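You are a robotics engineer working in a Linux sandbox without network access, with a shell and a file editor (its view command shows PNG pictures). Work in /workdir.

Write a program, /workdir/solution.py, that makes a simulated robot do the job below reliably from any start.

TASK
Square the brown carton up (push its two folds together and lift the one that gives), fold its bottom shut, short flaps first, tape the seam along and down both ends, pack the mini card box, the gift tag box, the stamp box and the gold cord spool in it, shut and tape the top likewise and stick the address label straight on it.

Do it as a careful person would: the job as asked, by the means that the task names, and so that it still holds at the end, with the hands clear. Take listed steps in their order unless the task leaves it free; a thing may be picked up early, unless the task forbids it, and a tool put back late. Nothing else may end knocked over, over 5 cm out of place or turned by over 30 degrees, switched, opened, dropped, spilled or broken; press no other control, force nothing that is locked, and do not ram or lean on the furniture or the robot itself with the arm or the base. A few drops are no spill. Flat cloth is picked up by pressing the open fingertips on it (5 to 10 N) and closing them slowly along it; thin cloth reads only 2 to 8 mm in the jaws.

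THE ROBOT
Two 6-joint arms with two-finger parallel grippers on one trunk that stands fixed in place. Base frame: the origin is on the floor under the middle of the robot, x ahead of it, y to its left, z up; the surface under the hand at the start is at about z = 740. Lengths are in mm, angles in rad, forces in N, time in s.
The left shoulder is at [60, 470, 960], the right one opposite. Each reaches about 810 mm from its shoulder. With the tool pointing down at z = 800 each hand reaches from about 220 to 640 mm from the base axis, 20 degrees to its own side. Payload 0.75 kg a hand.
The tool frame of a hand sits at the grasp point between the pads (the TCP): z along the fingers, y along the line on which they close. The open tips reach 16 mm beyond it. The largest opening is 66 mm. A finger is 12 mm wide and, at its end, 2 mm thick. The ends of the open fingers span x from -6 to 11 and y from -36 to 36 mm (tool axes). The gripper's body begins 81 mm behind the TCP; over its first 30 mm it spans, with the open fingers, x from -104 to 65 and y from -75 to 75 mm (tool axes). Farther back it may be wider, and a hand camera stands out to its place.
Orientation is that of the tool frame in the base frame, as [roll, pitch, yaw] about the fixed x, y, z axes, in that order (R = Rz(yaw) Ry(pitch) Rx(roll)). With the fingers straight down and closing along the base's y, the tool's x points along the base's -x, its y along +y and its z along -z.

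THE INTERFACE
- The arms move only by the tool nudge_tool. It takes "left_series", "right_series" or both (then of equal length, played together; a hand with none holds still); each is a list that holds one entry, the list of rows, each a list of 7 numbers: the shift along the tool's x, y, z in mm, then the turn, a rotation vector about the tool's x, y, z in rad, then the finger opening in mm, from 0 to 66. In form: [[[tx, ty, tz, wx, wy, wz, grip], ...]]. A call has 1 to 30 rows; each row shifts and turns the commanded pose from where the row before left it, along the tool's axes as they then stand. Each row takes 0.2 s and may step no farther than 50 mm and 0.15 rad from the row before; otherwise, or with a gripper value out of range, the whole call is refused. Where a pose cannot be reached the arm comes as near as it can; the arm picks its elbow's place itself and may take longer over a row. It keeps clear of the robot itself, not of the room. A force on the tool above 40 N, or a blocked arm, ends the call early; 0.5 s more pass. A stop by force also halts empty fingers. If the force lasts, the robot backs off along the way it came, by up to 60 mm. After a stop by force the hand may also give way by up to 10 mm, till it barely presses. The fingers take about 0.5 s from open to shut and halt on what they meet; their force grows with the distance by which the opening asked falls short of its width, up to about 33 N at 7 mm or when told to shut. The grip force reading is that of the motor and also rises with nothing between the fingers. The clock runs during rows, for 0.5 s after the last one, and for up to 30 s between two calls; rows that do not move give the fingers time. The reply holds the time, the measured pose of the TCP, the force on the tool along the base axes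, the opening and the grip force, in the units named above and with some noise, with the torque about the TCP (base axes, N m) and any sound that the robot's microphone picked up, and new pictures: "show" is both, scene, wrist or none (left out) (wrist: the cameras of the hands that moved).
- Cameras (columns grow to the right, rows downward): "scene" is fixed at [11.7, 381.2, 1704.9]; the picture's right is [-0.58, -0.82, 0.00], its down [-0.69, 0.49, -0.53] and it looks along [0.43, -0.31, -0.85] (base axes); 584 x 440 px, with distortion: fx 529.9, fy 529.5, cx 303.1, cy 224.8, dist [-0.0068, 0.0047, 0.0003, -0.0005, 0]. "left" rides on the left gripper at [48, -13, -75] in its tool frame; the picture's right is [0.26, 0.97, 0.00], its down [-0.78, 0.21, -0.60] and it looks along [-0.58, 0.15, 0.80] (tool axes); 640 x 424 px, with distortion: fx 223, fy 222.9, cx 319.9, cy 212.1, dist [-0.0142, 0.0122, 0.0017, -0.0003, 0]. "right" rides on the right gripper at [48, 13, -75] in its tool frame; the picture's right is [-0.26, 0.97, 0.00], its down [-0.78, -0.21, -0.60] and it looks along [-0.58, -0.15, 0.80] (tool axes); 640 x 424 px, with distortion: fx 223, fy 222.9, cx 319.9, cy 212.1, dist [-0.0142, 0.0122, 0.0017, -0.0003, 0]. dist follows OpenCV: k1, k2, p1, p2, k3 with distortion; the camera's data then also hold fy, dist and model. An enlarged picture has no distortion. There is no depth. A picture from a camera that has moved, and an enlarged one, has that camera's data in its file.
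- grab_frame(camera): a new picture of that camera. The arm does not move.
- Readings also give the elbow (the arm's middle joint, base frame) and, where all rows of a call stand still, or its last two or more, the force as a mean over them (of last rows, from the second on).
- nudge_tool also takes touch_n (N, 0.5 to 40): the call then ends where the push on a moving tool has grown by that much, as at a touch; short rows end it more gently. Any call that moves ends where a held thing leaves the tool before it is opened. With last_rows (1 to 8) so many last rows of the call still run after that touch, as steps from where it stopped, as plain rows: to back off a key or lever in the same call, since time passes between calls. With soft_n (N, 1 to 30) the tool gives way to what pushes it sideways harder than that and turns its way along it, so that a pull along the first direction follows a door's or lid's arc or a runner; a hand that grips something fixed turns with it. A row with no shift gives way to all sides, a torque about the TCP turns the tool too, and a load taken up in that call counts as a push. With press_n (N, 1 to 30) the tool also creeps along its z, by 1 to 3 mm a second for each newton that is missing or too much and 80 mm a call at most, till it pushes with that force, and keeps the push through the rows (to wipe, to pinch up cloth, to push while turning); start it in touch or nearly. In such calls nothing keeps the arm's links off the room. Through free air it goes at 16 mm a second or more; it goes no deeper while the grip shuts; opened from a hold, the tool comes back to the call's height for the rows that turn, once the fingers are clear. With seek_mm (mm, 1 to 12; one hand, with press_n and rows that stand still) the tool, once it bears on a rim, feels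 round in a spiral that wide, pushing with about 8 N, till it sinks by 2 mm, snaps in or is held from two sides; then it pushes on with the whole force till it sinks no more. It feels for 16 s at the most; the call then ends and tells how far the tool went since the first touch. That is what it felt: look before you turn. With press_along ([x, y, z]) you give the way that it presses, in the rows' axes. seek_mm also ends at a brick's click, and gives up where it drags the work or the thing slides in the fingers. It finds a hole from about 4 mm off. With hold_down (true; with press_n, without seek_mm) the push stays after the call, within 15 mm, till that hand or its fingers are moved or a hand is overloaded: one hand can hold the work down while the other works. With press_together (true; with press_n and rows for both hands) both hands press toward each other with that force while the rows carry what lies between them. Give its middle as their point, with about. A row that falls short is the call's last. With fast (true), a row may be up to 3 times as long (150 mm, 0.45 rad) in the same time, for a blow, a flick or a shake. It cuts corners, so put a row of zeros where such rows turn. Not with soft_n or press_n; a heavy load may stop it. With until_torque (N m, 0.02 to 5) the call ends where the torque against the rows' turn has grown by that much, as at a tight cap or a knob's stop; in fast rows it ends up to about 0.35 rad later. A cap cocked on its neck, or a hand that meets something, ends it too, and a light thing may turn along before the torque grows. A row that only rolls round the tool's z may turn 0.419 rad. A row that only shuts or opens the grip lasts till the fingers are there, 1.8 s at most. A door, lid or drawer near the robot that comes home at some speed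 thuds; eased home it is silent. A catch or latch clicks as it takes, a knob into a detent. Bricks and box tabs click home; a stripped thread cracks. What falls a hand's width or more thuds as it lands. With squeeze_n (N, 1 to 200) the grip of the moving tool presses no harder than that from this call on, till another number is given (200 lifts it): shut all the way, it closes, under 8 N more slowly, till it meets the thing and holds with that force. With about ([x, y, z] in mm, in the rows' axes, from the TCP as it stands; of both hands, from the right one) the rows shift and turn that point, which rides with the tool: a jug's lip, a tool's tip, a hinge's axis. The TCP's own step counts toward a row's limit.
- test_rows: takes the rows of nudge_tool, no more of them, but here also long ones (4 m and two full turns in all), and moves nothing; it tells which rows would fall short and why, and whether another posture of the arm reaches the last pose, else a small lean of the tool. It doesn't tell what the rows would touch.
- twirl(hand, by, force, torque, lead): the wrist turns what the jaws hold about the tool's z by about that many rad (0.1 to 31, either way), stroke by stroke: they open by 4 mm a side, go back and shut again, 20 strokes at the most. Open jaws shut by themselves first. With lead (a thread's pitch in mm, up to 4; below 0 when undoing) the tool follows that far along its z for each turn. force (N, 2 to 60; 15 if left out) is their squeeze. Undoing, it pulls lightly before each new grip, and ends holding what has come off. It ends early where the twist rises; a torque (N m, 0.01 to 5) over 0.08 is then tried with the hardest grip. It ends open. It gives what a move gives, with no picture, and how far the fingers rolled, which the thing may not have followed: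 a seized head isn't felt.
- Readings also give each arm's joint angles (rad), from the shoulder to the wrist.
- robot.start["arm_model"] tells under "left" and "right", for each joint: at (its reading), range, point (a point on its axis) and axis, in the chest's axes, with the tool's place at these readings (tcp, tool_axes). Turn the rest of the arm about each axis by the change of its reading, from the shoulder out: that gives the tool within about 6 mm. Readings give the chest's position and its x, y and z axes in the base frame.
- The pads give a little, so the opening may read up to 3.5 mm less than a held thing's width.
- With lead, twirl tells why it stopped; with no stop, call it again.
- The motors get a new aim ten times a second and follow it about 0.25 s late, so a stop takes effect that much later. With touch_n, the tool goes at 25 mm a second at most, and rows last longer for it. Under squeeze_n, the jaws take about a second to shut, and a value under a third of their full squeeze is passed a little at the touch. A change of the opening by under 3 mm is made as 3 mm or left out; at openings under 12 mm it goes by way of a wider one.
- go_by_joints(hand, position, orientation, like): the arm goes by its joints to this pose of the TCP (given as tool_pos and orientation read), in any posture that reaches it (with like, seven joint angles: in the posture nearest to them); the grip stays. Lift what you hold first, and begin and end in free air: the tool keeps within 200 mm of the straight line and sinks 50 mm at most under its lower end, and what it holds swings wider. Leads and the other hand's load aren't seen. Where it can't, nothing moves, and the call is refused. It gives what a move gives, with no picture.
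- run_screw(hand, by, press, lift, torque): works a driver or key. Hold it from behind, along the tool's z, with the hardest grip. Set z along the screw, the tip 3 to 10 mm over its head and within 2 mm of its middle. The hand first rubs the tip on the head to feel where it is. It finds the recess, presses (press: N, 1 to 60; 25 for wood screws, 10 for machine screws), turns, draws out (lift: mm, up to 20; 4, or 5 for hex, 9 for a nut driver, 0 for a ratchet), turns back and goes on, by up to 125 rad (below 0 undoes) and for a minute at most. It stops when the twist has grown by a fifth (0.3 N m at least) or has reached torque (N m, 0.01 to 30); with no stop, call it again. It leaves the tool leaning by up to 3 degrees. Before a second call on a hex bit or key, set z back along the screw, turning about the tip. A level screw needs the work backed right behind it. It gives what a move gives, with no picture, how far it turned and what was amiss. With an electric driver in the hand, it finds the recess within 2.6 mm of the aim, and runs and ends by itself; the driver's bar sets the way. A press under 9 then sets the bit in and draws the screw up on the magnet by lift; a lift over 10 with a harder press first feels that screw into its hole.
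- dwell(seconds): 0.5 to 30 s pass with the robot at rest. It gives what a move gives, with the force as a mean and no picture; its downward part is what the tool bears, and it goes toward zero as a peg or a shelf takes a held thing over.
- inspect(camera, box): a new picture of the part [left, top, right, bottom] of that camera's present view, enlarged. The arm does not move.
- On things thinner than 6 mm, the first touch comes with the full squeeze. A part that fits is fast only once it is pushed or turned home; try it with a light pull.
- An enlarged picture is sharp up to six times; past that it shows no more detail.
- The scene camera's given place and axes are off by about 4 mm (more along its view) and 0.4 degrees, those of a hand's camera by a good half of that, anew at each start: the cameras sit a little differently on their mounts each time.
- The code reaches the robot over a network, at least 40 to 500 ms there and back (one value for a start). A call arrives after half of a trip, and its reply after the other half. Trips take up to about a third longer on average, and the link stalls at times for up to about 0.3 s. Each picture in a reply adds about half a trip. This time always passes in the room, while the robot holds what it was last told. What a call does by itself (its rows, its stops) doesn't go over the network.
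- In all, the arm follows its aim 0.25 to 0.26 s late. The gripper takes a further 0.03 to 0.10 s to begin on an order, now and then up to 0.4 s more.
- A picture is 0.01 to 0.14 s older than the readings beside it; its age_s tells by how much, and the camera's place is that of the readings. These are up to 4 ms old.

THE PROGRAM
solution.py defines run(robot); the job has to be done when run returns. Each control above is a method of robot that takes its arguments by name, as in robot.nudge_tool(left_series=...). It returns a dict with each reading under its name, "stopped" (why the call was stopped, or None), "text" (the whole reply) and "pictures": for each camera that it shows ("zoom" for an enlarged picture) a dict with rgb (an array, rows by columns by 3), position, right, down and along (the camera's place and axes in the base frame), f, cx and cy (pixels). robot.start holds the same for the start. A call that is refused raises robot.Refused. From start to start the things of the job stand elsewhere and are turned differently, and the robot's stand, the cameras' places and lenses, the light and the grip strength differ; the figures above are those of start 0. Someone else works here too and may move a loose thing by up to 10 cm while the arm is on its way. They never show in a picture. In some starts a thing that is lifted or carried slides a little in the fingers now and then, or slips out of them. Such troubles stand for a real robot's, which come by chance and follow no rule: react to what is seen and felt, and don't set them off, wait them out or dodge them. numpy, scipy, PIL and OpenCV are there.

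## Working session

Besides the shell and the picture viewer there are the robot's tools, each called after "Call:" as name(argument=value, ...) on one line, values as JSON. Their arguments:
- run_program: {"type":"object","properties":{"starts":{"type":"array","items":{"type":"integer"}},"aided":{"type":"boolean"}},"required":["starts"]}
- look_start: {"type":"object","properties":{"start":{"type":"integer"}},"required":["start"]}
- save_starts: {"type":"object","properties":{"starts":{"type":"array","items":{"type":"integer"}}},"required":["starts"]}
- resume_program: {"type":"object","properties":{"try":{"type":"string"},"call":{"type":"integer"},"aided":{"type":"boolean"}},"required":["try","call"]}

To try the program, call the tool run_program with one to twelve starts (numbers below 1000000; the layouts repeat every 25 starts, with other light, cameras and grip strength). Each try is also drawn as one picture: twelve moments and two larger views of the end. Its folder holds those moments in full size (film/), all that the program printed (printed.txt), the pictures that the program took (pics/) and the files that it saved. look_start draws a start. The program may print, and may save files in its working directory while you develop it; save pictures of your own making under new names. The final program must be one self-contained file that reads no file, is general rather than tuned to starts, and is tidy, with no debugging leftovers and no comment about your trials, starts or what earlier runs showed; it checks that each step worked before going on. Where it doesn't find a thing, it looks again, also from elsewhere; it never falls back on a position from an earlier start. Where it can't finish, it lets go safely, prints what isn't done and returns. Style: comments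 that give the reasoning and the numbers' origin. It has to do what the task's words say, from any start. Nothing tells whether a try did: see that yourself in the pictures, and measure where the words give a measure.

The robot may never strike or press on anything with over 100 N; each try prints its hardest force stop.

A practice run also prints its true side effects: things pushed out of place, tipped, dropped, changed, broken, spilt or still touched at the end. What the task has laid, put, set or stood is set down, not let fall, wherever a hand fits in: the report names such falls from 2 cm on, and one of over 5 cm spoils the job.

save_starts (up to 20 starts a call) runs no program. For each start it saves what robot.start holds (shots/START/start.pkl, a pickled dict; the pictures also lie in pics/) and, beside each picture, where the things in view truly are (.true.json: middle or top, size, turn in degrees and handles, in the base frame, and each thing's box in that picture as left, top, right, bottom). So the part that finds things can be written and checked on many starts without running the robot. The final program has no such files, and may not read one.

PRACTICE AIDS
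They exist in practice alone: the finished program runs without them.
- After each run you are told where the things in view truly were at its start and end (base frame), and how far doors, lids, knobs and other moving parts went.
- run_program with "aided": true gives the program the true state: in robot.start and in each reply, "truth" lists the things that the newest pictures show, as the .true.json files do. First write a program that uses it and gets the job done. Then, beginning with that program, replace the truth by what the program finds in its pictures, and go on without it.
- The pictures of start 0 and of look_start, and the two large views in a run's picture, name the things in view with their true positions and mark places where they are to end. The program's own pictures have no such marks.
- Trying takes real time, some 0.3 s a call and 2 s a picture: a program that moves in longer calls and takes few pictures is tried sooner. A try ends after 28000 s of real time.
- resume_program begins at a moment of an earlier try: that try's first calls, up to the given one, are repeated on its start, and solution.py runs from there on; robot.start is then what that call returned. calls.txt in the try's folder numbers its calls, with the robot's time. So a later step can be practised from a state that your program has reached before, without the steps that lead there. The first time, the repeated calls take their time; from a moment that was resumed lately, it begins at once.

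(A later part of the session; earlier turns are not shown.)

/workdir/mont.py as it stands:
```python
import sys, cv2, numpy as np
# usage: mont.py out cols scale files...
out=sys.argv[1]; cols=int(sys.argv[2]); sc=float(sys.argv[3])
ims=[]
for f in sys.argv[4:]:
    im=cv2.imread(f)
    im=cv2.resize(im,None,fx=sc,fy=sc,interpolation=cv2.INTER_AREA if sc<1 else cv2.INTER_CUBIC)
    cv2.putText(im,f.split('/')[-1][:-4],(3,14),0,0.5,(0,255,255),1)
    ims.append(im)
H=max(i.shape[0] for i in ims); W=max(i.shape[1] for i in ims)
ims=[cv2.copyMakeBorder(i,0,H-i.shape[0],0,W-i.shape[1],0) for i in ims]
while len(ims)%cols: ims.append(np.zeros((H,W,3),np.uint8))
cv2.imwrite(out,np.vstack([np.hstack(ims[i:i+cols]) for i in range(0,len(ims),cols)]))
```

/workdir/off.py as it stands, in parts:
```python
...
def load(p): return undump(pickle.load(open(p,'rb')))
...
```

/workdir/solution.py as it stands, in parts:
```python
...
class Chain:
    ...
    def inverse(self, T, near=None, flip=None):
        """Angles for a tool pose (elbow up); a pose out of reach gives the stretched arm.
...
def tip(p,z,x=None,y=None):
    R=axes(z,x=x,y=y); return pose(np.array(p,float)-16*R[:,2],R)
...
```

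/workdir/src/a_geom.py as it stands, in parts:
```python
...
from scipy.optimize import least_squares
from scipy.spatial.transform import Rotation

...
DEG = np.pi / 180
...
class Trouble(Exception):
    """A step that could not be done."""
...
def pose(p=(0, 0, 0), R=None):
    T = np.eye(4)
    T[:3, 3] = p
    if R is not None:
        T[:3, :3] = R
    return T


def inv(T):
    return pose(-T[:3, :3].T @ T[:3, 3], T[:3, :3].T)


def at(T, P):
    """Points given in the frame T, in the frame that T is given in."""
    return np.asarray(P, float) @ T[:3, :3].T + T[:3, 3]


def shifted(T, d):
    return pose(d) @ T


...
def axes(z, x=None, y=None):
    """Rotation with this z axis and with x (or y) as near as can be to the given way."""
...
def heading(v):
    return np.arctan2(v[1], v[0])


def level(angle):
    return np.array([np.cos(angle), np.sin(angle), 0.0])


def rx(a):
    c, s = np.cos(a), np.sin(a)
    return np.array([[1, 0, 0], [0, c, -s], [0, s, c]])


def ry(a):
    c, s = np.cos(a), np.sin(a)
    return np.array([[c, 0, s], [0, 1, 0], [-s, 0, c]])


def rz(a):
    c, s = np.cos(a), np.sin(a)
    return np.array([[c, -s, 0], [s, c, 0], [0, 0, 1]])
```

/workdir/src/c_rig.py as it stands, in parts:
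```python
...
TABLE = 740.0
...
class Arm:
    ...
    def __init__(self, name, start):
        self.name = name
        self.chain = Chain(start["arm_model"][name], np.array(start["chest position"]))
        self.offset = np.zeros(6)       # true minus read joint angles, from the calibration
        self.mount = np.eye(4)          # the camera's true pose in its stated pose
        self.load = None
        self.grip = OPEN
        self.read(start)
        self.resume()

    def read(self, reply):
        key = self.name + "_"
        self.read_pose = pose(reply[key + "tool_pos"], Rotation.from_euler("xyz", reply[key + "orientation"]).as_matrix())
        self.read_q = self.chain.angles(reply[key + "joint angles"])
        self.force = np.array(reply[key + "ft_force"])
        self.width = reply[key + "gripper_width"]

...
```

```bash
cd /workdir; python3 -c "
import json
for t in json.load(open('shots/10/pics/000_scene.true.json'))['things']: print(t)
" 2>&1 | cut -c1-420; python3 - <<'E'
import os
os.chdir('/workdir')
exec(open('off.py').read())
import glob
print(sorted(glob.glob('runs/008_start10/pics/*.png')))
E
```

```text
{'name': 'brown carton', 'centre': [498.0, 40.0, 742.0], 'size': [220.0, 101.0, 4.0], 'yaw': -90.0, 'tilt': 0, 'foot_top_z': [740.0, 743.0]}
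{'name': 'mini card box', 'centre': [588.0, 295.0, 761.0], 'size': [120.0, 56.0, 34.0], 'yaw': -88.0, 'tilt': 0, 'foot_top_z': [744.0, 778.0], 'box': [284, 91, 321, 134]}
{'name': 'brown carton inside', 'top': [453.0, 40.0, 823.0], 'size': [208.0, 148.0], 'yaw': -90.0}
{'name': 'gift tag box', 'centre': [498.0, 290.0, 758.0], 'size': [104.0, 54.0, 28.0], 'yaw': -93.0, 'tilt': 0, 'foot_top_z': [744.0, 772.0], 'box': [258, 105, 283, 143]}
{'name': 'stamp box', 'centre': [410.0, 338.0, 759.0], 'size': [70.0, 48.0, 30.0], 'yaw': -86.0, 'tilt': 0, 'foot_top_z': [744.0, 774.0]}
{'name': 'gold cord spool', 'centre': [410.0, 243.0, 761.0], 'size': [46.0, 46.0, 34.0], 'yaw': 90.0, 'tilt': 0, 'foot_top_z': [744.0, 778.0]}
{'name': 'address label', 'centre': [447.0, -495.0, 815.0], 'size': [76.0, 114.0, 0.0], 'yaw': -90.0, 'tilt': 0, 'foot_top_z': [814.0, 816.0], 'box': [354, 361, 424, 419]}
{'name': 'goods tray', 'centre': [498.0, 295.0, 745.0], 'size': [190.0, 270.0, 10.0], 'yaw': -90.0, 'tilt': 0, 'foot_top_z': [740.0, 750.0], 'box': [214, 90, 329, 166]}
{'name': 'brown carton back bottom flap', 'centre': [407.0, -120.0, 751.0], 'handles': [[374.0, -156.0, 751.0]], 'moves': 'turns', 'axis': [0.0, -1.0, 0.0], 'pivot': [447.0, -120.0, 751.0], 'now': 0.0, 'shut_open': [90.0, 0.0], 'box': [265, 217, 332, 302]}
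{'name': 'brown carton right bottom flap', 'centre': [411.0, -150.0, 745.0], 'handles': [[378.0, -124.0, 744.0]], 'moves': 'turns', 'axis': [0.0, 1.0, -0.03], 'pivot': [451.0, -150.0, 745.0], 'now': -0.0, 'shut_open': [90.0, 0.0], 'box': [301, 291, 332, 302]}
{'name': 'brown carton front bottom flap', 'centre': [407.0, 40.0, 742.0], 'handles': [[374.0, 76.0, 742.0]], 'moves': 'turns', 'axis': [0.0, 1.0, 0.0], 'pivot': [447.0, 40.0, 742.0], 'now': 0.0, 'shut_open': [90.0, 0.0], 'box': [244, 181, 296, 248]}
{'name': 'brown carton left bottom flap', 'centre': [411.0, 70.0, 748.0], 'handles': [[378.0, 44.0, 749.0]], 'moves': 'turns', 'axis': [0.0, -1.0, 0.03], 'pivot': [451.0, 70.0, 748.0], 'now': 0.0, 'shut_open': [90.0, 0.0], 'box': [245, 171, 296, 226]}
{'name': 'brown carton back wall', 'centre': [498.0, -120.0, 751.0], 'moves': 'turns', 'axis': [-1.0, 0.0, 0.0], 'pivot': [498.0, -230.0, 749.0], 'now': 178.0, 'shut_open': [90.0, 0.0], 'box': [296, 203, 373, 292]}
{'name': 'brown carton right wall', 'centre': [498.0, -150.0, 745.0], 'moves': 'turns', 'axis': [-1.0, 0.0, 0.0], 'pivot': [498.0, -70.0, 743.0], 'now': 2.0, 'shut_open': [90.0, 0.0], 'box': [334, 277, 371, 292]}
{'name': 'brown carton left wall', 'centre': [498.0, 70.0, 748.0], 'moves': 'turns', 'axis': [-1.0, 0.0, 0.0], 'pivot': [498.0, -10.0, 749.0], 'now': 2.0, 'shut_open': [90.0, 0.0], 'box': [275, 159, 332, 216]}
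{'name': 'brown carton back top flap', 'centre': [589.0, -120.0, 751.0], 'handles': [[622.0, -120.0, 751.0]], 'moves': 'turns', 'axis': [0.0, 1.0, 0.0], 'pivot': [549.0, -120.0, 751.0], 'now': 0.0, 'shut_open': [90.0, 0.0], 'box': [335, 194, 404, 275]}
['runs/008_start10/pics/000_left.png', 'runs/008_start10/pics/000_right.png', 'runs/008_start10/pics/000_scene.png', 'runs/008_start10/pics/001_scene.png', 'runs/008_start10/pics/005_zoom.png', 'runs/008_start10/pics/006_zoom.png', 'runs/008_start10/pics/007_zoom.png', 'runs/008_start10/pics/010_zoom.png', 'runs/008_start10/pics/011_zoom.png', 'runs/008_start10/pics/015_zoom.png', 'runs/008_start10/pics/016_zoom.png', 'runs/008_start10/pics/017_zoom.png', 'runs/008_start10/pics/021_zoom.png', 'runs/008_start10/pics/022_zoom.png', 'runs/008_start10/pics/025_zoom.png', 'runs/008_start10/pics/026_zoom.png', 'runs/008_start10/pics/030_zoom.png', 'runs/008_start10/pics/031_zoom.png', 'runs/008_start10/pics/036_scene.png', 'runs/008_start10/pics/046_zoom.png', 'runs/008_start10/pics/060_zoom.png', 'runs/008_start10/pics/074_zoom.png', 'runs/008_start10/pics/089_zoom.png', 'runs/008_start10/pics/095_zoom.png', 'runs/008_start10/pics/101_zoom.png', 'runs/008_start10/pics/105_zoom.png']
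```

```bash
cd /workdir; python3 mont.py v/a.png 2 1.3 runs/008_start10/pics/022_zoom.png runs/008_start10/pics/030_zoom.png; cat runs/014_start10/solution.py | tail -42; cat runs/013_start10/solution.py | tail -30
```

```text
def checkpoint(job, name):
    """Save the state so that a later run can resume here."""
    n = job.rig.robot.n
    pickle.dump(dump(dict(job=job, n=n, truth=job.rig.robot.truth)), open('ck_%s.pkl' % name, 'wb'))
    print('== checkpoint %s at call %d, t=%.1f' % (name, n, job.rig.robot.t))
def restore(robot, run, name):
    d = undump(pickle.load(open('/workdir/runs/%s/ck_%s.pkl' % (run, name), 'rb')))
    job = d['job']; job.rig.robot = Spy(robot, d['n']); job.rig.robot.truth = d['truth'] | job.rig.robot.truth
    for h, a in job.rig.arms.items():
        was = a.read_q; a.read(robot.start)
        if np.abs(was - a.read_q).max() > 0.01: print('!! resume mismatch', h, was, a.read_q)
    return job
def keep(name, obj): pickle.dump(dump(obj), open(name + '.pkl', 'wb'))
def tell(rig, label='', look=True):
    """Print the carton's true state."""
    if look: rig.look('scene')
    T = rig.robot.fresh; s = label + ' [%d]' % rig.robot.n
    if 'brown carton' in T: c = T['brown carton']; s += ' C %s yaw %s tilt %s' % (c['centre'], c['yaw'], c['tilt'])
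    if 'brown carton inside' in T: s += ' in %s' % T['brown carton inside']['top']
    for n, t in sorted(T.items()):
        if 'now' in t and abs(t['now']) > 0.5 and n not in ('brown carton back wall',): s += ' %s=%d' % (''.join(w[0] if w not in ('back',) else 'K' for w in n.split()[2:]), t['now'])
    for h, a in rig.arms.items(): s += ' |%s d%s F%s w%.0f' % (h[0], np.round(a.now[:3, 3] - a.aim[:3, 3]), np.round(a.force), a.width)
    print(s)
def gun_truth(rig):
    t = rig.robot.fresh.get('red tape gun'); return t and {k: t[k] for k in ('centre', 'yaw', 'tilt', 'handles') if k in t}

class Job: pass
def tip(p,z,x=None,y=None):
    R=axes(z,x=x,y=y); return pose(np.array(p,float)-16*R[:,2],R)
def run(robot):
    job=restore(robot,'013_start10','pin'); rig=job.rig
    C=pose([500,38,740],rz(-90*DEG))
    zl=unit([0.75,-0.25,-1]); zr=unit([0.3,0.6,-1])
    L=lambda x,y,z:tip(at(C,[x,y,z]),zl,y=X)
    R=lambda x,z,zz=zr:tip(at(C,[x,-10,z]),zz,x=-X)
    rig.move(right=R(283,-2),speed=20,rest=2); tell(rig,'down')
    for x in (268,260,252):
        rig.move(right=R(x,-2),speed=20,rest=2); tell(rig,'pushed%d'%x)
    arc=lambda th,r=144:(110+r*np.cos(th*DEG),-2+r*np.sin(th*DEG))
    for th in (4,8,12,20):
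        rig.move(right=R(*arc(th)),speed=30,rest=1); tell(rig,'th%d'%th)
    checkpoint(job,'th20')
    for h, a in rig.arms.items(): s += ' |%s d%s F%s w%.0f' % (h[0], np.round(a.now[:3, 3] - a.aim[:3, 3]), np.round(a.force), a.width)
    print(s)
def gun_truth(rig):
    t = rig.robot.fresh.get('red tape gun'); return t and {k: t[k] for k in ('centre', 'yaw', 'tilt', 'handles') if k in t}

class Job: pass
def tip(p,z,x=None,y=None):
    R=axes(z,x=x,y=y); return pose(np.array(p,float)-16*R[:,2],R)
def run(robot):
    job=restore(robot,'008_start10','cal'); rig=job.rig
    def go(**k): rig.swing(**{h:rig.arms[h].chain.inverse(T,flip=False) for h,T in k.items()}); rig.settle(*k)
    rig.left.grip=rig.right.grip=0
    C=pose([498,40,740],rz(-90*DEG))
    zl=unit([0.75,-0.25,-1]); zr=unit([0.3,0.35,-1])
    L=lambda x,y,z:tip(at(C,[x,y,z]),zl,y=X)
    R=lambda x,z,zz=zr:tip(at(C,[x,-10,z]),zz,x=-X)
    print(rig.left.chain.inverse(L(30,-130,5),flip=False)/DEG)
    go(left=L(30,-140,60),right=R(285,60))
    rig.move(left=L(30,-136,14),right=R(285,12)); rig.settle(*HANDS); tell(rig,'near')
    rig.look('left',[rig.left.now[:3,3]+d for d in (-np.ones(3)*25,np.ones(3)*25)])
    rig.move(left=L(30,-127,3),right=R(285,1),speed=15,rest=2); tell(rig,'down')
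    rig.look('left',[rig.left.now[:3,3]+d for d in (-np.ones(3)*25,np.ones(3)*25)])
    rig.move(left=L(30,-127,-7),speed=15,rest=2); tell(rig,'pin')
    rig.look('left',[rig.left.now[:3,3]+d for d in (-np.ones(3)*25,np.ones(3)*25)])
    rig.look('scene',at(C,[[0,-150,0],[70,-100,30]]))
    checkpoint(job,'pin')
    rig.move(right=R(266,1),speed=20,rest=2); tell(rig,'pushed')
    arc=lambda th,r=154:(112+r*np.cos(th*DEG),2+r*np.sin(th*DEG))
    for th in (5,10,20):
        rig.move(right=R(*arc(th)),speed=30,rest=1); tell(rig,'th%d'%th)
```

View /workdir/v/a.png

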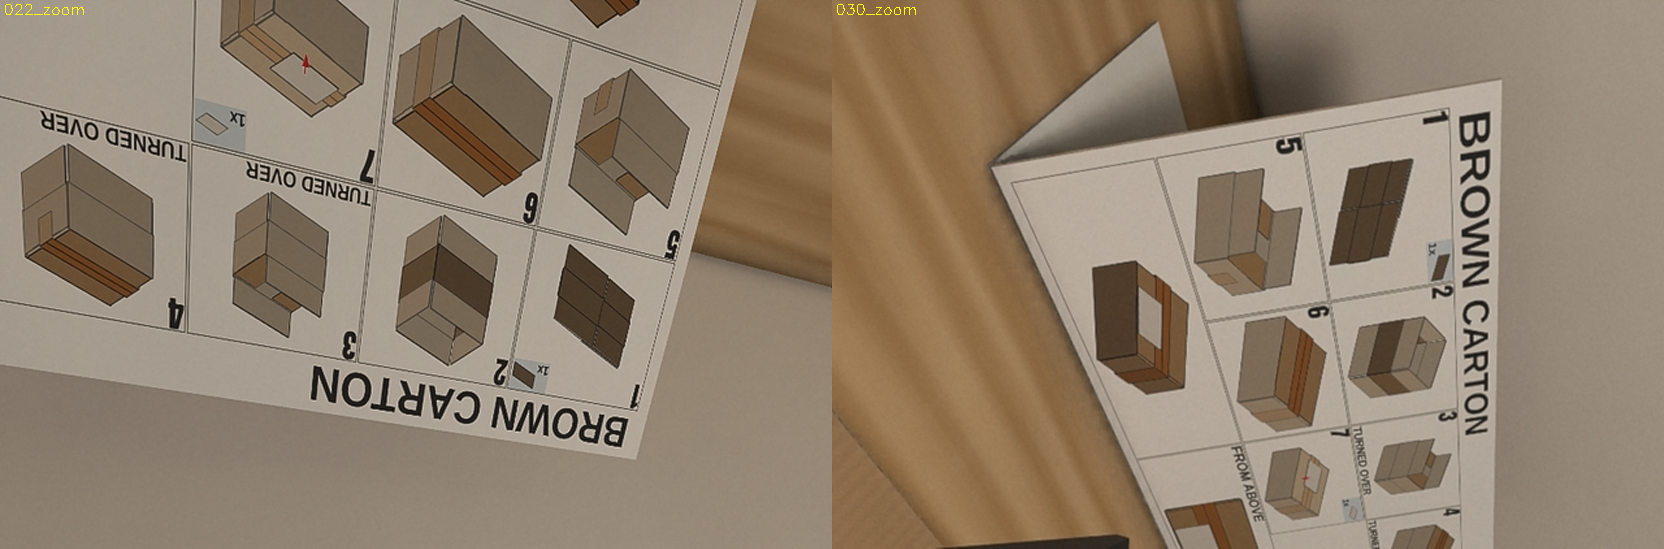

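```bash
cd /workdir; cat runs/014_start10/printed.txt | cut -c1-260; for r in 015 016; do echo $r; cat runs/${r}_start10/printed.txt | cut -c1-220 | head -20; done; sed -n '/^def run/,$p' runs/020_start10/solution.py; sed -n '/^def run/,$p' runs/015_start10/solution.py
```

```text
down [50] C [500.0, 38.0, 742.0] yaw -90.0 tilt 0 in [456.0, 38.0, 824.0] lw=2 rw=2 |l d[ 4. -5. 10.] F[-4.  8. 10.] w0 |r d[4. 5. 8.] F[1. 2. 7.] w0
pushed268 [52] C [501.0, 38.0, 742.0] yaw -90.0 tilt 0 in [456.0, 38.0, 824.0] lw=2 rw=2 |l d[ 4. -5. 10.] F[-4.  7. 11.] w0 |r d[ 4. -1.  5.] F[-7. -5.  2.] w0
pushed260 [54] C [501.0, 40.0, 742.0] yaw -89.0 tilt 0 in [457.0, 39.0, 824.0] lw=2 rw=2 |l d[ 4. -5. 10.] F[-3.  8.  9.] w0 |r d[ 8. -7.  5.] F[-7. -6.  4.] w0
pushed252 [56] C [502.0, 43.0, 742.0] yaw -88.0 tilt 0 in [457.0, 41.0, 823.0] lw=2 rw=2 |l d[ 5. -4. 10.] F[-4.  7. 10.] w0 |r d[ 12. -14.   5.] F[ -6. -10.   2.] w0
th4 [58] C [502.0, 42.0, 742.0] yaw -88.0 tilt 0 in [457.0, 41.0, 823.0] lw=5 rw=5 |l d[ 5. -4. 10.] F[-3.  6. 11.] w0 |r d[ 11. -12.   5.] F[ 8. -1. -8.] w0
th8 [60] C [502.0, 42.0, 742.0] yaw -88.0 tilt 0 in [457.0, 41.0, 824.0] lw=9 rw=9 |l d[ 5. -4. 10.] F[-4.  6. 10.] w0 |r d[ 10. -12.   4.] F[ 9. -3. -8.] w0
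th12 [62] C [502.0, 42.0, 742.0] yaw -88.0 tilt 0 in [457.0, 41.0, 824.0] lw=12 rw=12 |l d[ 5. -4. 10.] F[-3.  6.  9.] w0 |r d[ 10. -12.   5.] F[ 7. -2. -7.] w0
th20 [64] C [502.0, 43.0, 742.0] yaw -88.0 tilt 1 in [457.0, 42.0, 824.0] lw=19 rw=19 |l d[ 5. -4. 10.] F[-4.  6. 10.] w0 |r d[ 10. -12.   4.] F[ 0. -6. -6.] w0
== checkpoint th20 at call 64, t=72.1
015
back12 [66] in [458.0, 43.0, 824.0] lw=14 rw=14 |l d[ 6. -3. 11.] F[-2.  6.  9.] w0 |r d[2. 3. 6.] F[-8. -2.  2.] w0
back4 [68] in [458.0, 43.0, 824.0] lw=7 rw=7 |l d[ 6. -3. 11.] F[-2.  6.  9.] w0 |r d[5. 2. 8.] F[-7. -3.  4.] w0
free [70] in [458.0, 43.0, 824.0] lw=3 rw=3 |l d[ 6. -3. 11.] F[-3.  6. 10.] w0 |r d[4. 6. 8.] F[1. 2. 4.] w0
later [72] in [458.0, 43.0, 824.0] lw=3 rw=3 |l d[ 6. -3. 11.] F[-2.  6.  9.] w0 |r d[4. 6. 8.] F[1. 2. 2.] w0
again [74] in [458.0, 43.0, 824.0] lw=2 rw=2 |l d[ 6. -3.  9.] F[-3.  5.  9.] w0 |r d[ 5.  7. 10.] F[-5.  0.  5.] w0
again [76] in [458.0, 43.0, 824.0] lw=2 rw=2 |l d[ 6. -3.  9.] F[-2.  6.  9.] w0 |r d[ 4.  5. 10.] F[-7. -3.  5.] w0
th35 [78] in [458.0, 43.0, 824.0] lw=2 rw=2 |l d[ 6. -3.  9.] F[-3.  5.  9.] w0 |r d[4. 4. 9.] F[ 1. -1. -6.] w0
back [80] in [458.0, 43.0, 824.0] lw=2 rw=2 |l d[ 6. -4. 10.] F[-2.  5. 10.] w0 |r d[ 5.  7. 11.] F[-7. -1.  4.] w0
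th35 [82] in [458.0, 43.0, 824.0] lw=2 rw=2 |l d[ 6. -4. 10.] F[-2.  6.  9.] w0 |r d[ 3.  1. 11.] F[-2. -1. -6.] w0
== checkpoint th35 at call 82, t=98.2
016
th40 [66] C [503.0, 49.0, 742.0] yaw -86.0 tilt 0 in [458.0, 46.0, 823.0] lw=40 rw=40 |l d[ 8. -2. 11.] F[-3.  6.  9.] w0 |r d[ 9. -7.  8.] F[-2. -4. -5.] w0
  back25 [68] C [503.0, 50.0, 742.0] yaw -86.0 tilt 0 in [458.0, 46.0, 824.0] lw=27 rw=27 |l d[ 8. -2. 11.] F[-2.  7.  9.] w0 |r d[10. -5. 11.] F[ 3. -2.  5.] w0
th60 [70] C [506.0, 55.0, 748.0] yaw -84.0 tilt 2 in [461.0, 52.0, 830.0] Kbf=6 fbf=-2 lbf=5 lw=45 rbf=-2 rw=45 |l d[12. -1. 14.] F[-3.  9. 12.] w0 |r d[ 19. -28.   1.] F[ -0. -11.  -9.] w0
== checkpoint th60 at call 70, t=81.2
  back45 [72] C [504.0, 56.0, 742.0] yaw -84.0 tilt 0 in [460.0, 52.0, 824.0] Kbf=3 lbf=2 lw=44 rbf=-1 rw=44 |l d[ 9. -3. 10.] F[-2.  4.  8.] w0 |r d[ 6. -2.  9.] F[4. 1. 2.] w0
th80 [74] C [505.0, 62.0, 742.0] yaw -82.0 tilt 0 in [461.0, 57.0, 824.0] Kbf=1 lbf=0 lw=11 rw=11 |l d[ 8. -2.  7.] F[-1.  2.  4.] w0 |r d[ 4.  0. 14.] F[-10.  -7.  -0.] w0
  back65 [76] C [505.0, 62.0, 742.0] yaw -82.0 tilt 0 in [461.0, 57.0, 824.0] Kbf=1 lbf=0 lw=11 rw=11 |l d[ 8. -2.  7.] F[-1.  2.  5.] w0 |r d[ 4.  4. 12.] F[10.  6. -2.] w0
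th95 [78] C [505.0, 62.0, 742.0] yaw -82.0 tilt 0 in [461.0, 57.0, 824.0] Kbf=1 lbf=0 lw=11 rw=11 |l d[ 8. -2.  7.] F[-1.  3.  5.] w0 |r d[ 4.  2. 15.] F[-8. -7. -0.] w0
  back80 [80] C [505.0, 62.0, 742.0] yaw -82.0 tilt 0 in [461.0, 57.0, 824.0] Kbf=1 lbf=0 lw=11 rw=11 |l d[ 8. -2.  7.] F[-0.  2.  5.] w0 |r d[ 3.  2. 13.] F[ 9.  7. -3.] w0
th110 [82] C [505.0, 62.0, 742.0] yaw -82.0 tilt 0 in [461.0, 57.0, 824.0] Kbf=1 lbf=0 lw=11 rw=11 |l d[ 8. -2.  7.] F[-1.  3.  6.] w0 |r d[ 4.  4. 17.] F[-10.  -9.  -0.] w0
  back95 [84] C [505.0, 62.0, 742.0] yaw -82.0 tilt 0 in [461.0, 57.0, 824.0] Kbf=1 lbf=0 lw=11 rw=11 |l d[ 8. -2.  7.] F[-0.  4.  6.] w0 |r d[ 2.  5. 14.] F[11.  9. -2.] w0
  back60 [86] C [505.0, 62.0, 742.0] yaw -82.0 tilt 0 in [461.0, 57.0, 824.0] Kbf=1 lbf=0 lw=11 rw=11 |l d[ 8. -2.  7.] F[-0.  4.  5.] w0 |r d[ 3.  4. 11.] F[10.  6. -2.] w0
== checkpoint open at call 86, t=105.2
def run(robot):
    job=restore(robot,'008_start10','cal'); rig=job.rig
    def go(**k): rig.swing(**{h:rig.arms[h].chain.inverse(T,rig.arms[h].aim_q) for h,T in k.items()}); rig.settle(*k)
    G=pose([523+142,-345-48.5,770])
    tilt=30*DEG
    H=tip([-168,31,-25],[np.sin(tilt),0,-np.cos(tilt)],x=-X)   # tool in gun frame
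    job.H=H
    rig.right.grip=44
    go(right=G@H@pose([0,0,-80]))
    rig.move(right=G@H@pose([0,0,-25])); rig.settle('right')
    rig.move(right=G@H,speed=60); rig.settle('right'); gtell(job,'at')
    rig.fingers(right=0,squeeze=200); gtell(job,'shut')
    nose=at(G,[5,-8,-30]); w=rotvec(gunpose([0,0,0],45)[:3,:3]@G[:3,:3].T)
    rig.right.load=(0.25,at(inv(H),[-120,50,0]))
    rig.move(right=[turn_about(nose,w*s)@G@H for s in np.linspace(0.05,0.35,7)],speed=80,spin=0.4,rest=2); gtell(job,'tip35')
    rig.move(right=[turn_about(nose,w*s)@G@H for s in np.linspace(0.4,0.65,6)],speed=80,spin=0.4,rest=2); gtell(job,'tip65')
    rig.right.load=(0.45,at(inv(H),[-120,50,0]))
    rig.move(right=shifted(turn_about(nose,w)@G@H,[-20,20,100]),speed=80,spin=0.4,rest=2); gtell(job,'lifted')
    rig.left.grip=0
    rig.move(right=gunpose([590,-110,830],45)@H,left=tip([480,40,800],[0.3,-0.7,-1],x=-X),rest=2); rig.settle(*HANDS); gtell(job,'over')
    rig.move(left=tip([480,40,740],[0.3,-0.7,-1],x=-X),right=gunpose([590,-110,780],45)@H,speed=50,rest=2); gtell(job,'low')
    checkpoint(job,'low')
    near=lambda r=70:[(rig.right.now@inv(H))[:3,3]+d for d in (-r,r)]
    rig.look('scene',near())
    rig.move(right=gunpose([590,-110,755],45)@H,speed=30,rest=2); gtell(job,'press')
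    rig.look('scene',near())
    for x in (570,530,450):
        rig.move(right=gunpose([x,-110,755],45)@H,speed=40,rest=2); gtell(job,'x%d'%x)
    rig.look('scene',near(150)); rig.look('left')
    checkpoint(job,'laid')
    rig.move(right=gunpose([420,-110,810],45)@H,speed=40,rest=2); gtell(job,'off')
    rig.look('scene',near(150)); rig.look('left')
def run(robot):
    job=restore(robot,'014_start10','th20'); rig=job.rig
    C=pose([502,43,740],rz(-88*DEG))
    zl=unit([0.75,-0.25,-1]); zr=unit([0.3,0.6,-1])
    L=lambda x,y,z:tip(at(C,[x,y,z]),zl,y=X)
    R=lambda x,z,zz=zr:tip(at(C,[x,-10,z]),zz,x=-X)
    arc=lambda th,r=150:(110+r*np.cos(th*DEG),-2+r*np.sin(th*DEG))
    for th in (12,4):
        rig.move(right=R(*arc(th,160)),speed=30,rest=2); tell(rig,'back%d'%th)
    rig.move(right=R(285,5),speed=30,rest=2); tell(rig,'free')
    rig.call('dwell',seconds=5); tell(rig,'later')
    z2=unit([0.3,1,-0.9])
    rig.move(right=R(275,5,z2),speed=30,rest=2); tell(rig,'again')
    rig.move(right=R(255,3,z2),speed=30,rest=2); tell(rig,'again')
    for top in (35,):
        rig.move(right=[R(*arc(th,145),z2) for th in range(5,top+1,5)],speed=40,rest=2); tell(rig,'th%d'%top)
        rig.move(right=[R(*arc(th,150),z2) for th in range(top,4,-5)],speed=40,rest=2); tell(rig,'back')
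    rig.move(right=[R(*arc(th,145),z2) for th in range(5,36,5)],speed=40,rest=2); tell(rig,'th35')
    checkpoint(job,'th35')
```

```bash
cd /workdir; python3 - <<'E'
import json,glob,numpy as np
names=set()
for n in range(25):
    th={}
    for f in glob.glob(f'shots/{n}/pics/000_*.true.json'):
        for t in json.load(open(f))['things']: th[t['name']]=t
    names|=set(th)
    g=lambda k:(th[k]['centre'][:2],th[k]['yaw']) if k in th else None
    print(n,'C',g('brown carton'),'tray',g('goods tray'),'gun',g('red tape gun'),'lab',g('address label'))
print(names)
for t in th.values():
    if 'carton' not in t['name']: print(t)
E
```

```text
0 C ([409.0, 135.0], -105.0) tray ([486.0, 411.0], -74.0) gun None lab ([396.0, -424.0], -85.0)
1 C ([378.0, 127.0], -97.0) tray ([437.0, 383.0], -98.0) gun None lab ([331.0, -429.0], -70.0)
2 C ([469.0, -43.0], -76.0) tray None gun ([451.0, -383.0], 4.0) lab ([381.0, -545.0], -81.0)
3 C ([493.0, 77.0], -98.0) tray ([516.0, 344.0], -98.0) gun None lab ([456.0, -461.0], -95.0)
4 C ([364.0, 157.0], -82.0) tray ([398.0, 431.0], -81.0) gun None lab ([357.0, -382.0], -90.0)
5 C ([475.0, 57.0], -97.0) tray ([464.0, 311.0], -79.0) gun None lab ([389.0, -504.0], -105.0)
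6 C ([470.0, 208.0], -80.0) tray ([504.0, 457.0], -95.0) gun None lab ([459.0, -347.0], -88.0)
7 C ([488.0, 144.0], -83.0) tray ([504.0, 410.0], -76.0) gun None lab ([442.0, -415.0], -101.0)
8 C ([434.0, 131.0], -108.0) tray ([427.0, 381.0], -98.0) gun None lab ([335.0, -395.0], -92.0)
9 C ([444.0, 69.0], -78.0) tray ([445.0, 363.0], -87.0) gun None lab ([401.0, -443.0], -98.0)
10 C ([498.0, 40.0], -90.0) tray ([498.0, 295.0], -90.0) gun None lab ([447.0, -495.0], -90.0)
11 C ([485.0, 12.0], -89.0) tray ([514.0, 278.0], -88.0) gun None lab ([422.0, -536.0], -72.0)
12 C ([423.0, 40.0], -105.0) tray ([483.0, 287.0], -83.0) gun None lab ([377.0, -493.0], -98.0)
13 C ([424.0, 158.0], -76.0) tray ([452.0, 443.0], -103.0) gun ([464.0, -173.0], -5.0) lab ([403.0, -336.0], -91.0)
14 C ([469.0, -40.0], -74.0) tray ([477.0, 245.0], -96.0) gun None lab ([371.0, -535.0], -91.0)
15 C ([449.0, 155.0], -87.0) tray ([456.0, 463.0], -115.0) gun ([434.0, -192.0], 7.0) lab ([366.0, -361.0], -110.0)
16 C ([458.0, 50.0], -104.0) tray ([511.0, 298.0], -97.0) gun None lab ([431.0, -538.0], -77.0)
17 C ([487.0, 180.0], -89.0) tray ([528.0, 448.0], -107.0) gun ([489.0, -197.0], -1.0) lab ([428.0, -383.0], -57.0)
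18 C ([448.0, 137.0], -86.0) tray ([454.0, 395.0], -106.0) gun None lab ([376.0, -417.0], -118.0)
19 C ([466.0, 109.0], -95.0) tray ([507.0, 402.0], -102.0) gun ([478.0, -239.0], 3.0) lab ([435.0, -397.0], -89.0)
20 C ([432.0, 30.0], -90.0) tray ([415.0, 282.0], -88.0) gun None lab ([346.0, -517.0], -98.0)
21 C ([399.0, 60.0], -84.0) tray ([390.0, 323.0], -92.0) gun None lab ([347.0, -482.0], -93.0)
22 C ([499.0, 164.0], -103.0) tray ([497.0, 412.0], -91.0) gun None lab ([452.0, -426.0], -104.0)
23 C ([478.0, 129.0], -94.0) tray ([499.0, 398.0], -98.0) gun ([492.0, -220.0], -10.0) lab ([421.0, -430.0], -71.0)
24 C None tray ([517.0, 453.0], -78.0) gun None lab ([426.0, -381.0], -79.0)
{'brown carton back top flap', 'brown carton front top flap', 'brown carton back wall', 'brown carton right bottom flap', 'brown carton left wall', 'gift tag box', 'brown carton left bottom flap', 'brown carton right top flap', 'brown carton front bottom flap', 'red tape gun', 'label feeder', 'brown carton', 'brown carton back bottom flap', 'stamp box', 'red t-shirt', 'brown carton right wall', 'address label', 'brown carton left top flap', 'goods tray', 'brown carton inside', 'mini card box', 'shirt basket', 'gold cord spool'}
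{'name': 'mini card box', 'centre': [605.0, 472.0, 761.0], 'size': [120.0, 56.0, 34.0], 'yaw': -76.0, 'tilt': 0, 'foot_top_z': [744.0, 778.0], 'box': [271, 234, 329, 263]}
{'name': 'gift tag box', 'centre': [518.0, 448.0, 758.0], 'size': [104.0, 54.0, 28.0], 'yaw': -81.0, 'tilt': 0, 'foot_top_z': [744.0, 772.0], 'box': [270, 198, 326, 232]}
{'name': 'stamp box', 'centre': [422.0, 476.0, 759.0], 'size': [70.0, 48.0, 30.0], 'yaw': -74.0, 'tilt': 0, 'foot_top_z': [744.0, 774.0], 'box': [305, 161, 347, 194]}
{'name': 'gold cord spool', 'centre': [442.0, 383.0, 761.0], 'size': [46.0, 46.0, 34.0], 'yaw': 102.0, 'tilt': 0, 'foot_top_z': [744.0, 778.0], 'box': [254, 159, 285, 193]}
{'name': 'address label', 'centre': [426.0, -381.0, 815.0], 'size': [76.0, 114.0, 0.0], 'yaw': -79.0, 'tilt': 0, 'foot_top_z': [814.0, 816.0]}
{'name': 'goods tray', 'centre': [517.0, 453.0, 745.0], 'size': [190.0, 270.0, 10.0], 'yaw': -78.0, 'tilt': 0, 'foot_top_z': [740.0, 750.0], 'box': [246, 144, 358, 259]}
```

```bash
cd /workdir; cat > src/e_plan.py <<'E'

# ---------------------------------------------------------------------------
# Keeping clear. An arm is covered by balls, everything else by boxes (pose, half size).
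# ---------------------------------------------------------------------------
TIP = 16.0      # the fingertips reach this far beyond the TCP


def tip_pose(point, R):
    """Tool pose that has the middle of its fingertips at this point."""
    return pose(np.asarray(point, float) - TIP * R[:, 2], R)


def box(T, low, high):
    """The box between two corners given in the frame T."""
    low, high = np.array(low, float), np.array(high, float)
    return T @ pose((low + high) / 2), np.abs(high - low) / 2


def box_corners(boxes):
    signs = np.array([[i, j, k] for i in (-1, 1) for j in (-1, 1) for k in (-1, 1)])
    return np.concatenate([at(T, signs * half) for T, half in boxes])


def hand_balls(width, side):
    """Rows of x, y, z, radius (tool frame) and the clearance wanted, which is least near the fingertips."""
    balls = []
    for back in (9, 16, 25, 36, 50, 66, 82):
        # Seen in the hand cameras: a finger widens and thickens by 0.39 mm for each mm behind its tip.
        wide, thick = min(4 + 0.39 * back, 28), min(2 + 0.39 * back, 26)
        balls += [(i * (wide - thick / 2), j * (width + thick) / 2, TIP - back, thick / 2, 0.12 * (back - 9))
                  for i in (-1, 0, 1) for j in (-1, 1)]
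    balls += [(x, y, -86, 14, 10) for x in (-8, 8) for y in (-62, -40, -14, 14, 40, 62)]               # rail
    balls += [(56, -13 * side, -81, 15, 10), (35, -13 * side, -95, 14, 10)]                            # camera
    balls += [(x, y, z, 20, 10) for x in (-50, -74, -98) for y in (-9, 9) for z in (-108, -132)]       # bracket
    balls += [(0, 0, -120, 28, 12), (0, 0, -160, 38, 12), (0, 0, -200, 44, 12)]                        # wrist
    return np.array(balls, float)


def arm_balls(arm, Q, width=None):
    """Middles (postures x balls x 3), radii and wanted clearances of an arm and of what it carries."""
    chain, Q = arm.chain, np.atleast_2d(Q)
    hand = hand_balls(arm.grip if width is None else width, chain.side)
    if arm.carried is not None:
        hand = np.vstack([hand, arm.carried])
    upper = Rotation.from_euler("ZY", np.c_[Q[:, 0], Q[:, 1] + chain.crook]).as_matrix()
    fore = Rotation.from_euler("ZY", np.c_[Q[:, 0], Q[:, 1] + Q[:, 2]]).as_matrix()
    R = fore @ Rotation.from_euler("ZYZ", Q[:, 3:]).as_matrix()
    elbow = chain.shoulder + chain.upper * upper[:, :, 2]
    wrist = elbow + chain.fore * fore[:, :, 2]
    share = np.linspace(0, 0.84, 6)[None, :, None]
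    middles = np.concatenate([wrist[:, None] + (hand[:, :3] + chain.hand * Z) @ R.transpose(0, 2, 1),
                              elbow[:, None] + share * (wrist - elbow)[:, None]], 1)
    return middles, np.r_[hand[:, 3], [42.0] * 6], np.r_[hand[:, 4], [15.0] * 6]


class Obstacles:
    def __init__(self, boxes, other=None):
        """other: the balls of the other arm, as arm_balls gives them for one posture."""
        self.frames = np.array([inv(T)[:3] for T, _ in boxes])
        self.halves = np.array([half for _, half in boxes])
        self.other = other

    def distance(self, P):
        """From each point to the nearest obstacle; below zero inside one."""
        local = (P @ self.frames[:, :, :3].reshape(-1, 3).T).reshape(P.shape[:-1] + (-1, 3)) + self.frames[:, :, 3]
        beyond = np.abs(local) - self.halves
        d = (np.linalg.norm(np.maximum(beyond, 0), axis=-1) + np.minimum(beyond.max(-1), 0)).min(-1)
        if self.other is not None:
            middles, radii, _ = self.other
            apart = cdist(P.reshape(-1, 3), middles[0]) - radii - 12     # the robot keeps a margin to itself
            d = np.minimum(d, apart.min(-1).reshape(d.shape))
        return d

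    def crowding(self, balls):
        """For each posture, by how much (mm) the arm comes nearer than it should."""
        middles, radii, wanted = balls
        return (radii + wanted - self.distance(middles)).max(-1)


def leans(z, spread, step=10):
    """Directions up to `spread` degrees from z, each with a cost that is 1 at 30 degrees."""
    R = axes(z, x=[0.3, 0.1, 1])
    return [((tilt / 30) ** 2, R @ rz(a) @ ry(tilt * DEG) @ Z) for tilt in np.arange(0, spread + 1, step)
            for a in np.linspace(0, 2 * np.pi, max(1, round(360 * np.sin(tilt * DEG) / step)), endpoint=False)]


def stances(z, spread, closing=None, step=10):
    """Tool rotations that lean from z, with costs; they close as nearly as can be along `closing`, or any way."""
    if closing is not None:
        return [(cost, axes(d, y=s * np.asarray(closing))) for cost, d in leans(z, spread, step) for s in (1, -1)]
    return [(cost, axes(d, x=[0.3, 0.1, 1]) @ rz(a * DEG)) for cost, d in leans(z, spread, step) for a in range(0, 360, 30)]


def strain(chain, Q):
    """Cost of postures near a joint stop, near the stretched arm or with the wrist straight."""
    room = min(min(chain.room(q), q[4] - 8 * DEG) for q in Q)
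    return 100 + -room / DEG if room < 3 * DEG else max(0.0, 18 - room / DEG) ** 2 / 150


def choose(arm, options, path, scenes, width=None, limit=12.0):
    """The best of the options (cost, choice): path(choice) gives tool poses, each to keep clear of its scene.

    Returns the cost and the choice; 3 mm of missing clearance cost as much as a lean of 30 degrees.
    """
    best, chosen = limit, None
    for cost, choice in sorted(options, key=lambda option: option[0]):
        if cost >= best:
            break
        Q, worst = [], 0.0
        poses = path(choice)
        for T in poses:
            Q.append(arm.chain.inverse(T, Q[-1] if Q else None, flip=False))
            worst = max(worst, strain(arm.chain, Q[-1:]))
            if cost + worst >= best:
                break
        cost += worst + 0.03 * np.abs(Q[0] - arm.aim_q).sum() + 0.1 * np.abs(np.diff(Q, axis=0)).sum()
        if cost >= best:
            continue
        middles, radii, wanted = arm_balls(arm, Q, width)
        if isinstance(scenes, Obstacles):
            short = scenes.crowding((middles, radii, wanted)).max()
        else:
            short = max(scene.crowding((m, radii, wanted)) for scene, m in zip(scenes, middles))
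        cost += max(0.0, short) / 3
        if cost < best:
            best, chosen = cost, choice
    return best, chosen


def route(arm, goal, scene):
    """Postures through which the arm gets to the goal; away from both ends it keeps 15 mm more than wanted."""
    start = arm.aim_q
    ends = arm_balls(arm, [start, goal])
    spare = -scene.crowding(ends) - 1

    def free(a, b):
        balls = arm_balls(arm, np.linspace(a, b, int(np.abs(a - b).max() / 0.035) + 3))
        away = np.linalg.norm(balls[0][:, None] - ends[0][None], axis=-1).max(-1)
        return (-scene.crowding(balls) >= np.minimum(15, (spare + 0.08 * away).min(-1))).all()

    def length(*postures):
        return sum(np.linalg.norm((a - b) * [1, 1, 1, 0.4, 0.4, 0.3]) for a, b in zip(postures, postures[1:]))

    if free(start, goal):
        return [goal]
    dice = np.random.default_rng(0)
    for scatter in (0.25, 0.5):
        # Ways round lie mostly above the straight way, where shoulder and elbow are drawn up.
        stops = start + dice.uniform(-0.1, 1.1, (120, 1)) * (goal - start) + scatter * dice.normal([0, -0.7, -0.4, 0, 0, 0], 1, (120, 6))
        stops = sorted((q for q in stops if arm.chain.room(q) > 0.1 and q[4] > 0.25), key=lambda q: length(start, q, goal))
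        outs, ins = [], []
        for q in stops:
            out, home = free(start, q), free(q, goal)
            if out and home:
                return [q, goal]
            outs += [q] * out
            ins += [q] * home
        for a, b in sorted(((a, b) for a in outs for b in ins), key=lambda pair: length(start, *pair, goal))[:60]:
            if free(a, b):
                return [a, b, goal]
    raise Trouble("the %s arm finds no free way" % arm.name)
E
cat > src/f_things.py <<'E'

# ---------------------------------------------------------------------------
# The things. Their sizes were measured in enlarged pictures.
# ---------------------------------------------------------------------------
BOARD = 3.5
LONG, SHORT, FLAP = 220.0, 160.0, 80.0
WALL_HALF = (47.0, 50.5)        # half height of the short and of the long walls: the long flaps shut over the short ones


class Carton:
    """Four walls round the z axis of the frame T: 0 and 2 are the short ones, at +x and -x, 1 and 3 the long ones.

    skew is the angle between neighbouring walls (90 degrees when square). folds[end, wall] is how far a flap is
    folded in; end 0 is at +z, and that is always the end being worked on.
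    """

    def __init__(self, T, skew, folds):
        self.T, self.skew, self.folds = T, skew, np.array(folds, float)

    def but(self, T=None, skew=None, folds=None):
        """A copy with these changes; folds gives new angles of end 0 by wall."""
        other = Carton(self.T if T is None else T, self.skew if skew is None else skew, self.folds)
        for wall, angle in (folds or {}).items():
            other.folds[0, wall] = angle
        return other

    def upended(self):
        """The same carton with its ends' numbers swapped, by half a turn of the frame about x."""
        return Carton(self.T @ pose(R=rx(np.pi)), np.pi - self.skew, self.folds[::-1][:, [0, 3, 2, 1]])

    def wall(self, i):
        """Frame in the middle of a wall's board: x points outward, y along the wall."""
        R = rz((self.skew - np.pi / 2, np.pi / 2)[i % 2] + np.pi * (i // 2))
        middle = (LONG / 2 * X, SHORT / 2 * level(self.skew))[i % 2] * (1, -1)[i // 2]
        return self.T @ pose(middle + R[:, 0] * BOARD / 2, R)

    def flap(self, i, angle=None, end=0):
        """Frame in the middle of a flap's fold: x points out of its outer face, z to its free edge."""
        angle = self.folds[end, i] if angle is None else angle
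        return self.wall(i) @ pose(R=rx(np.pi * end)) @ pose(WALL_HALF[i % 2] * Z, ry(-angle))

    def boxes(self):
        plates = []
        for i in range(4):
            half = (SHORT, LONG)[i % 2] / 2
            plates.append((self.wall(i), np.array([BOARD / 2, half, WALL_HALF[i % 2]])))
            plates += [box(self.flap(i, end=end), [-BOARD / 2, BOARD - half, 0], [BOARD / 2, half - BOARD, FLAP]) for end in (0, 1)]
        return plates

    def floor(self):
        """Frame on the table under the wall that the carton lies on: x along it, y toward the top flaps."""
        return pose([*self.wall(3)[:2, 3], TABLE], rz(heading(self.T[:3, 0])))

    def on_table(self, clear=0.0):
        return self.but(T=shifted(self.T, (TABLE + clear - box_corners(self.boxes())[:, 2].min()) * Z))


def lying_carton(floor, skew, folds=np.zeros((2, 4))):
    """The carton on a long wall, bottom flaps toward the robot."""
    return Carton(floor @ pose(SHORT / 2 * np.array([np.cos(skew), 0, np.sin(skew)]) + BOARD * Z, rx(np.pi / 2)), skew, folds)


# The tape gun's frame: origin in the middle of its roller, x from the handle to the roller, z along the roller,
# upward as it lies on its side.
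ROLLER = 11.8
GUN_HEIGHT = 30.0
GUN_ROLL = np.array([-104.5, 58.5, 0])


def gun_boxes(G):
    return [box(G, [-160, 4, -30], [-50, 113, 29]), box(G, [-60, -14, -30], [13, 40, 26]), box(G, [-302, 19, -19], [-160, 43, 17])]


def gun_balls():
    """As hand_balls, in the gun's frame; the roller itself is left out, since it is meant to touch."""
    rim = [(*(GUN_ROLL + 40 * level(a))[:2], z, 15, 6) for a in np.arange(8) * np.pi / 4 for z in (-15, 14)]
    return np.array(rim + [(x, 31, 0, 19, 8) for x in (-200, -230, -260, -285)] + [(-38, 12, z, 16, 2) for z in (-14, 10)], float)
E
python3 - <<'E'
import re
p='/workdir/src/a_geom.py'; s=open(p).read()
s=s.replace("from scipy.spatial.transform import Rotation","from scipy.spatial.distance import cdist\nfrom scipy.spatial.transform import Rotation")
open(p,'w').write(s)
p='/workdir/src/c_rig.py'; s=open(p).read()
s=s.replace("        self.load = None\n","        self.load = None                # mass (kg) and middle (tool frame) of what the hand holds\n        self.carried = None             # balls that cover it\n")
open(p,'w').write(s)
E
python3 - <<'E'
import json,glob
for n in (10,13,15,2):
    for f in glob.glob(f'/workdir/shots/{n}/pics/000_*.true.json'):
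        for t in json.load(open(f))['things']:
            if t['name'] in('label feeder','shirt basket','red tape gun'): print(n,t)
E
cat runs/020_start10/printed.txt | head -5 | cut -c1-200; ls runs/008_start10; sed -n '/^def run/,$p' runs/008_start10/solution.py | head -20
```

```text
13 {'name': 'red tape gun', 'centre': [464.0, -173.0, 769.0], 'size': [307.0, 125.0, 58.0], 'yaw': -5.0, 'tilt': 0, 'foot_top_z': [740.0, 798.0], 'handles': [[370.0, -182.0, 769.0]], 'box': [324, 103, 409, 156]}
13 {'name': 'red tape gun', 'centre': [464.0, -173.0, 769.0], 'size': [307.0, 125.0, 58.0], 'yaw': -5.0, 'tilt': 0, 'foot_top_z': [740.0, 798.0], 'handles': [[370.0, -182.0, 769.0]], 'box': [196, 139, 283, 278]}
13 {'name': 'red tape gun', 'centre': [464.0, -173.0, 769.0], 'size': [307.0, 125.0, 58.0], 'yaw': -5.0, 'tilt': 0, 'foot_top_z': [740.0, 798.0], 'handles': [[370.0, -182.0, 769.0]]}
15 {'name': 'label feeder', 'centre': [391.0, -370.0, 777.0], 'size': [120.0, 118.0, 75.0], 'yaw': -110.0, 'tilt': 0, 'foot_top_z': [740.0, 815.0], 'box': [389, 280, 446, 352]}
15 {'name': 'shirt basket', 'centre': [633.0, -518.0, 765.0], 'size': [236.0, 226.0, 50.0], 'yaw': -90.0, 'tilt': 0, 'foot_top_z': [740.0, 790.0], 'box': [486, 269, 571, 339]}
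15 {'name': 'red tape gun', 'centre': [434.0, -192.0, 769.0], 'size': [307.0, 125.0, 58.0], 'yaw': 7.0, 'tilt': 0, 'foot_top_z': [740.0, 798.0], 'handles': [[343.0, -220.0, 769.0]], 'box': [344, 242, 406, 323]}
15 {'name': 'label feeder', 'centre': [391.0, -370.0, 777.0], 'size': [120.0, 118.0, 75.0], 'yaw': -110.0, 'tilt': 0, 'foot_top_z': [740.0, 815.0], 'box': [428, -14, 664, 111]}
15 {'name': 'shirt basket', 'centre': [633.0, -518.0, 765.0], 'size': [236.0, 226.0, 50.0], 'yaw': -90.0, 'tilt': 0, 'foot_top_z': [740.0, 790.0], 'box': [292, 177, 459, 313]}
15 {'name': 'red tape gun', 'centre': [434.0, -192.0, 769.0], 'size': [307.0, 125.0, 58.0], 'yaw': 7.0, 'tilt': 0, 'foot_top_z': [740.0, 798.0], 'handles': [[343.0, -220.0, 769.0]], 'box': [608, 78, 655, 156]}
15 {'name': 'label feeder', 'centre': [391.0, -370.0, 777.0], 'size': [120.0, 118.0, 75.0], 'yaw': -110.0, 'tilt': 0, 'foot_top_z': [740.0, 815.0]}
15 {'name': 'shirt basket', 'centre': [633.0, -518.0, 765.0], 'size': [236.0, 226.0, 50.0], 'yaw': -90.0, 'tilt': 0, 'foot_top_z': [740.0, 790.0]}
15 {'name': 'red tape gun', 'centre': [434.0, -192.0, 769.0], 'size': [307.0, 125.0, 58.0], 'yaw': 7.0, 'tilt': 0, 'foot_top_z': [740.0, 798.0], 'handles': [[343.0, -220.0, 769.0]]}
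2 {'name': 'red tape gun', 'centre': [451.0, -383.0, 769.0], 'size': [307.0, 125.0, 58.0], 'yaw': 4.0, 'tilt': 0, 'foot_top_z': [740.0, 798.0], 'handles': [[359.0, -406.0, 769.0]], 'box': [245, 108, 367, 150]}
2 {'name': 'red tape gun', 'centre': [451.0, -383.0, 769.0], 'size': [307.0, 125.0, 58.0], 'yaw': 4.0, 'tilt': 0, 'foot_top_z': [740.0, 798.0], 'handles': [[359.0, -406.0, 769.0]], 'box': [91, 134, 219, 271]}
2 {'name': 'red tape gun', 'centre': [451.0, -383.0, 769.0], 'size': [307.0, 125.0, 58.0], 'yaw': 4.0, 'tilt': 0, 'foot_top_z': [740.0, 798.0], 'handles': [[359.0, -406.0, 769.0]], 'box': [-14, 110, 31, 152]}
at [41] C [498.0, 40.0, 742.0] yaw -90.0 tilt 0 in [453.0, 40.0, 823.0] rw=2 |l d[-0. -0.  1.] F[-3.  1. -2.] w66 |r d[ 1.  1. -0.] F[-6. -1.  3.] w44
      gun centre err [-0.82 -0.78  0.16] swivel 0.1 pry -0.0 tilt 0 exp 0
shut [43] C [498.0, 40.0, 742.0] yaw -90.0 tilt 0 in [453.0, 40.0, 823.0] rw=2 |l d[-0. -0.  1.] F[-4.  1. -4.] w66 |r d[2. 1. 1.] F[-8. -2.  3.] w22
      gun centre err [-1.94 -1.33 -0.57] swivel 0.0 pry 0.4 tilt 0 exp 0
tip35 [45] C [498.0, 40.0, 742.0] yaw -90.0 tilt 0 in [453.0, 40.0, 823.0] rw=2 |l d[-0. -0.  1.] F[-4.  1. -4.] w66 |r d[-0.  4.  2.] F[ -1.   0. -10.] w22
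calls.txt
ck_cal.pkl
film
film.png
out.pkl
pics
printed.txt
solution.py
def run(robot):
    job=Job(); rig=job.rig=Rig(Spy(robot)); job.leaflet=calibrate(rig)
    down=axes(-Z,x=-X)
    def go(**k): rig.swing(**{h:rig.arms[h].chain.inverse(T,flip=False) for h,T in k.items()}); rig.settle(*k)
    home={h:pose([330,rig.arms[h].chain.side*450,1050],down) for h in HANDS}
    go(**home); rig.look('scene')
    checkpoint(job,'cal')
    out=[]
    R=rig.right; L=rig.left
    # gun
    g=np.array([523,-345,769.])
    for eye,tgt,row,roll in [((500,-345,1080),g,-30,0),((590,-380,950),g+[120,-40,0],-30,0),((600,-200,900),g+[110,-40,0],-30,0),((400,-200,900),g+[-40,0,0],-30,0)]:
        eye=np.array(eye,float); d=unit(tgt-eye)
        seen=R.camera[:3,:3]@unit([0.03,np.tan(row*DEG),1]); Rm=axes(d,x=-X if abs(d[2])>0.8 else Z)@axes(seen,x=X).T
        T=pose(eye-Rm@R.camera[:3,3],Rm); q=R.chain.inverse(T,flip=False); print(T[:3,3],q,R.chain.room(q))
        if R.chain.room(q)<0: continue
        go(right=shifted(T,[0,0,60])); go(right=T)
        out.append(('gun',rig.look('right',tgt+np.array([[1,1,0],[-1,1,0],[1,-1,0],[-1,-1,0]])*(150 if tgt is g else 60))))
        go(right=shifted(T,[0,0,60]))
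    go(**home)
```

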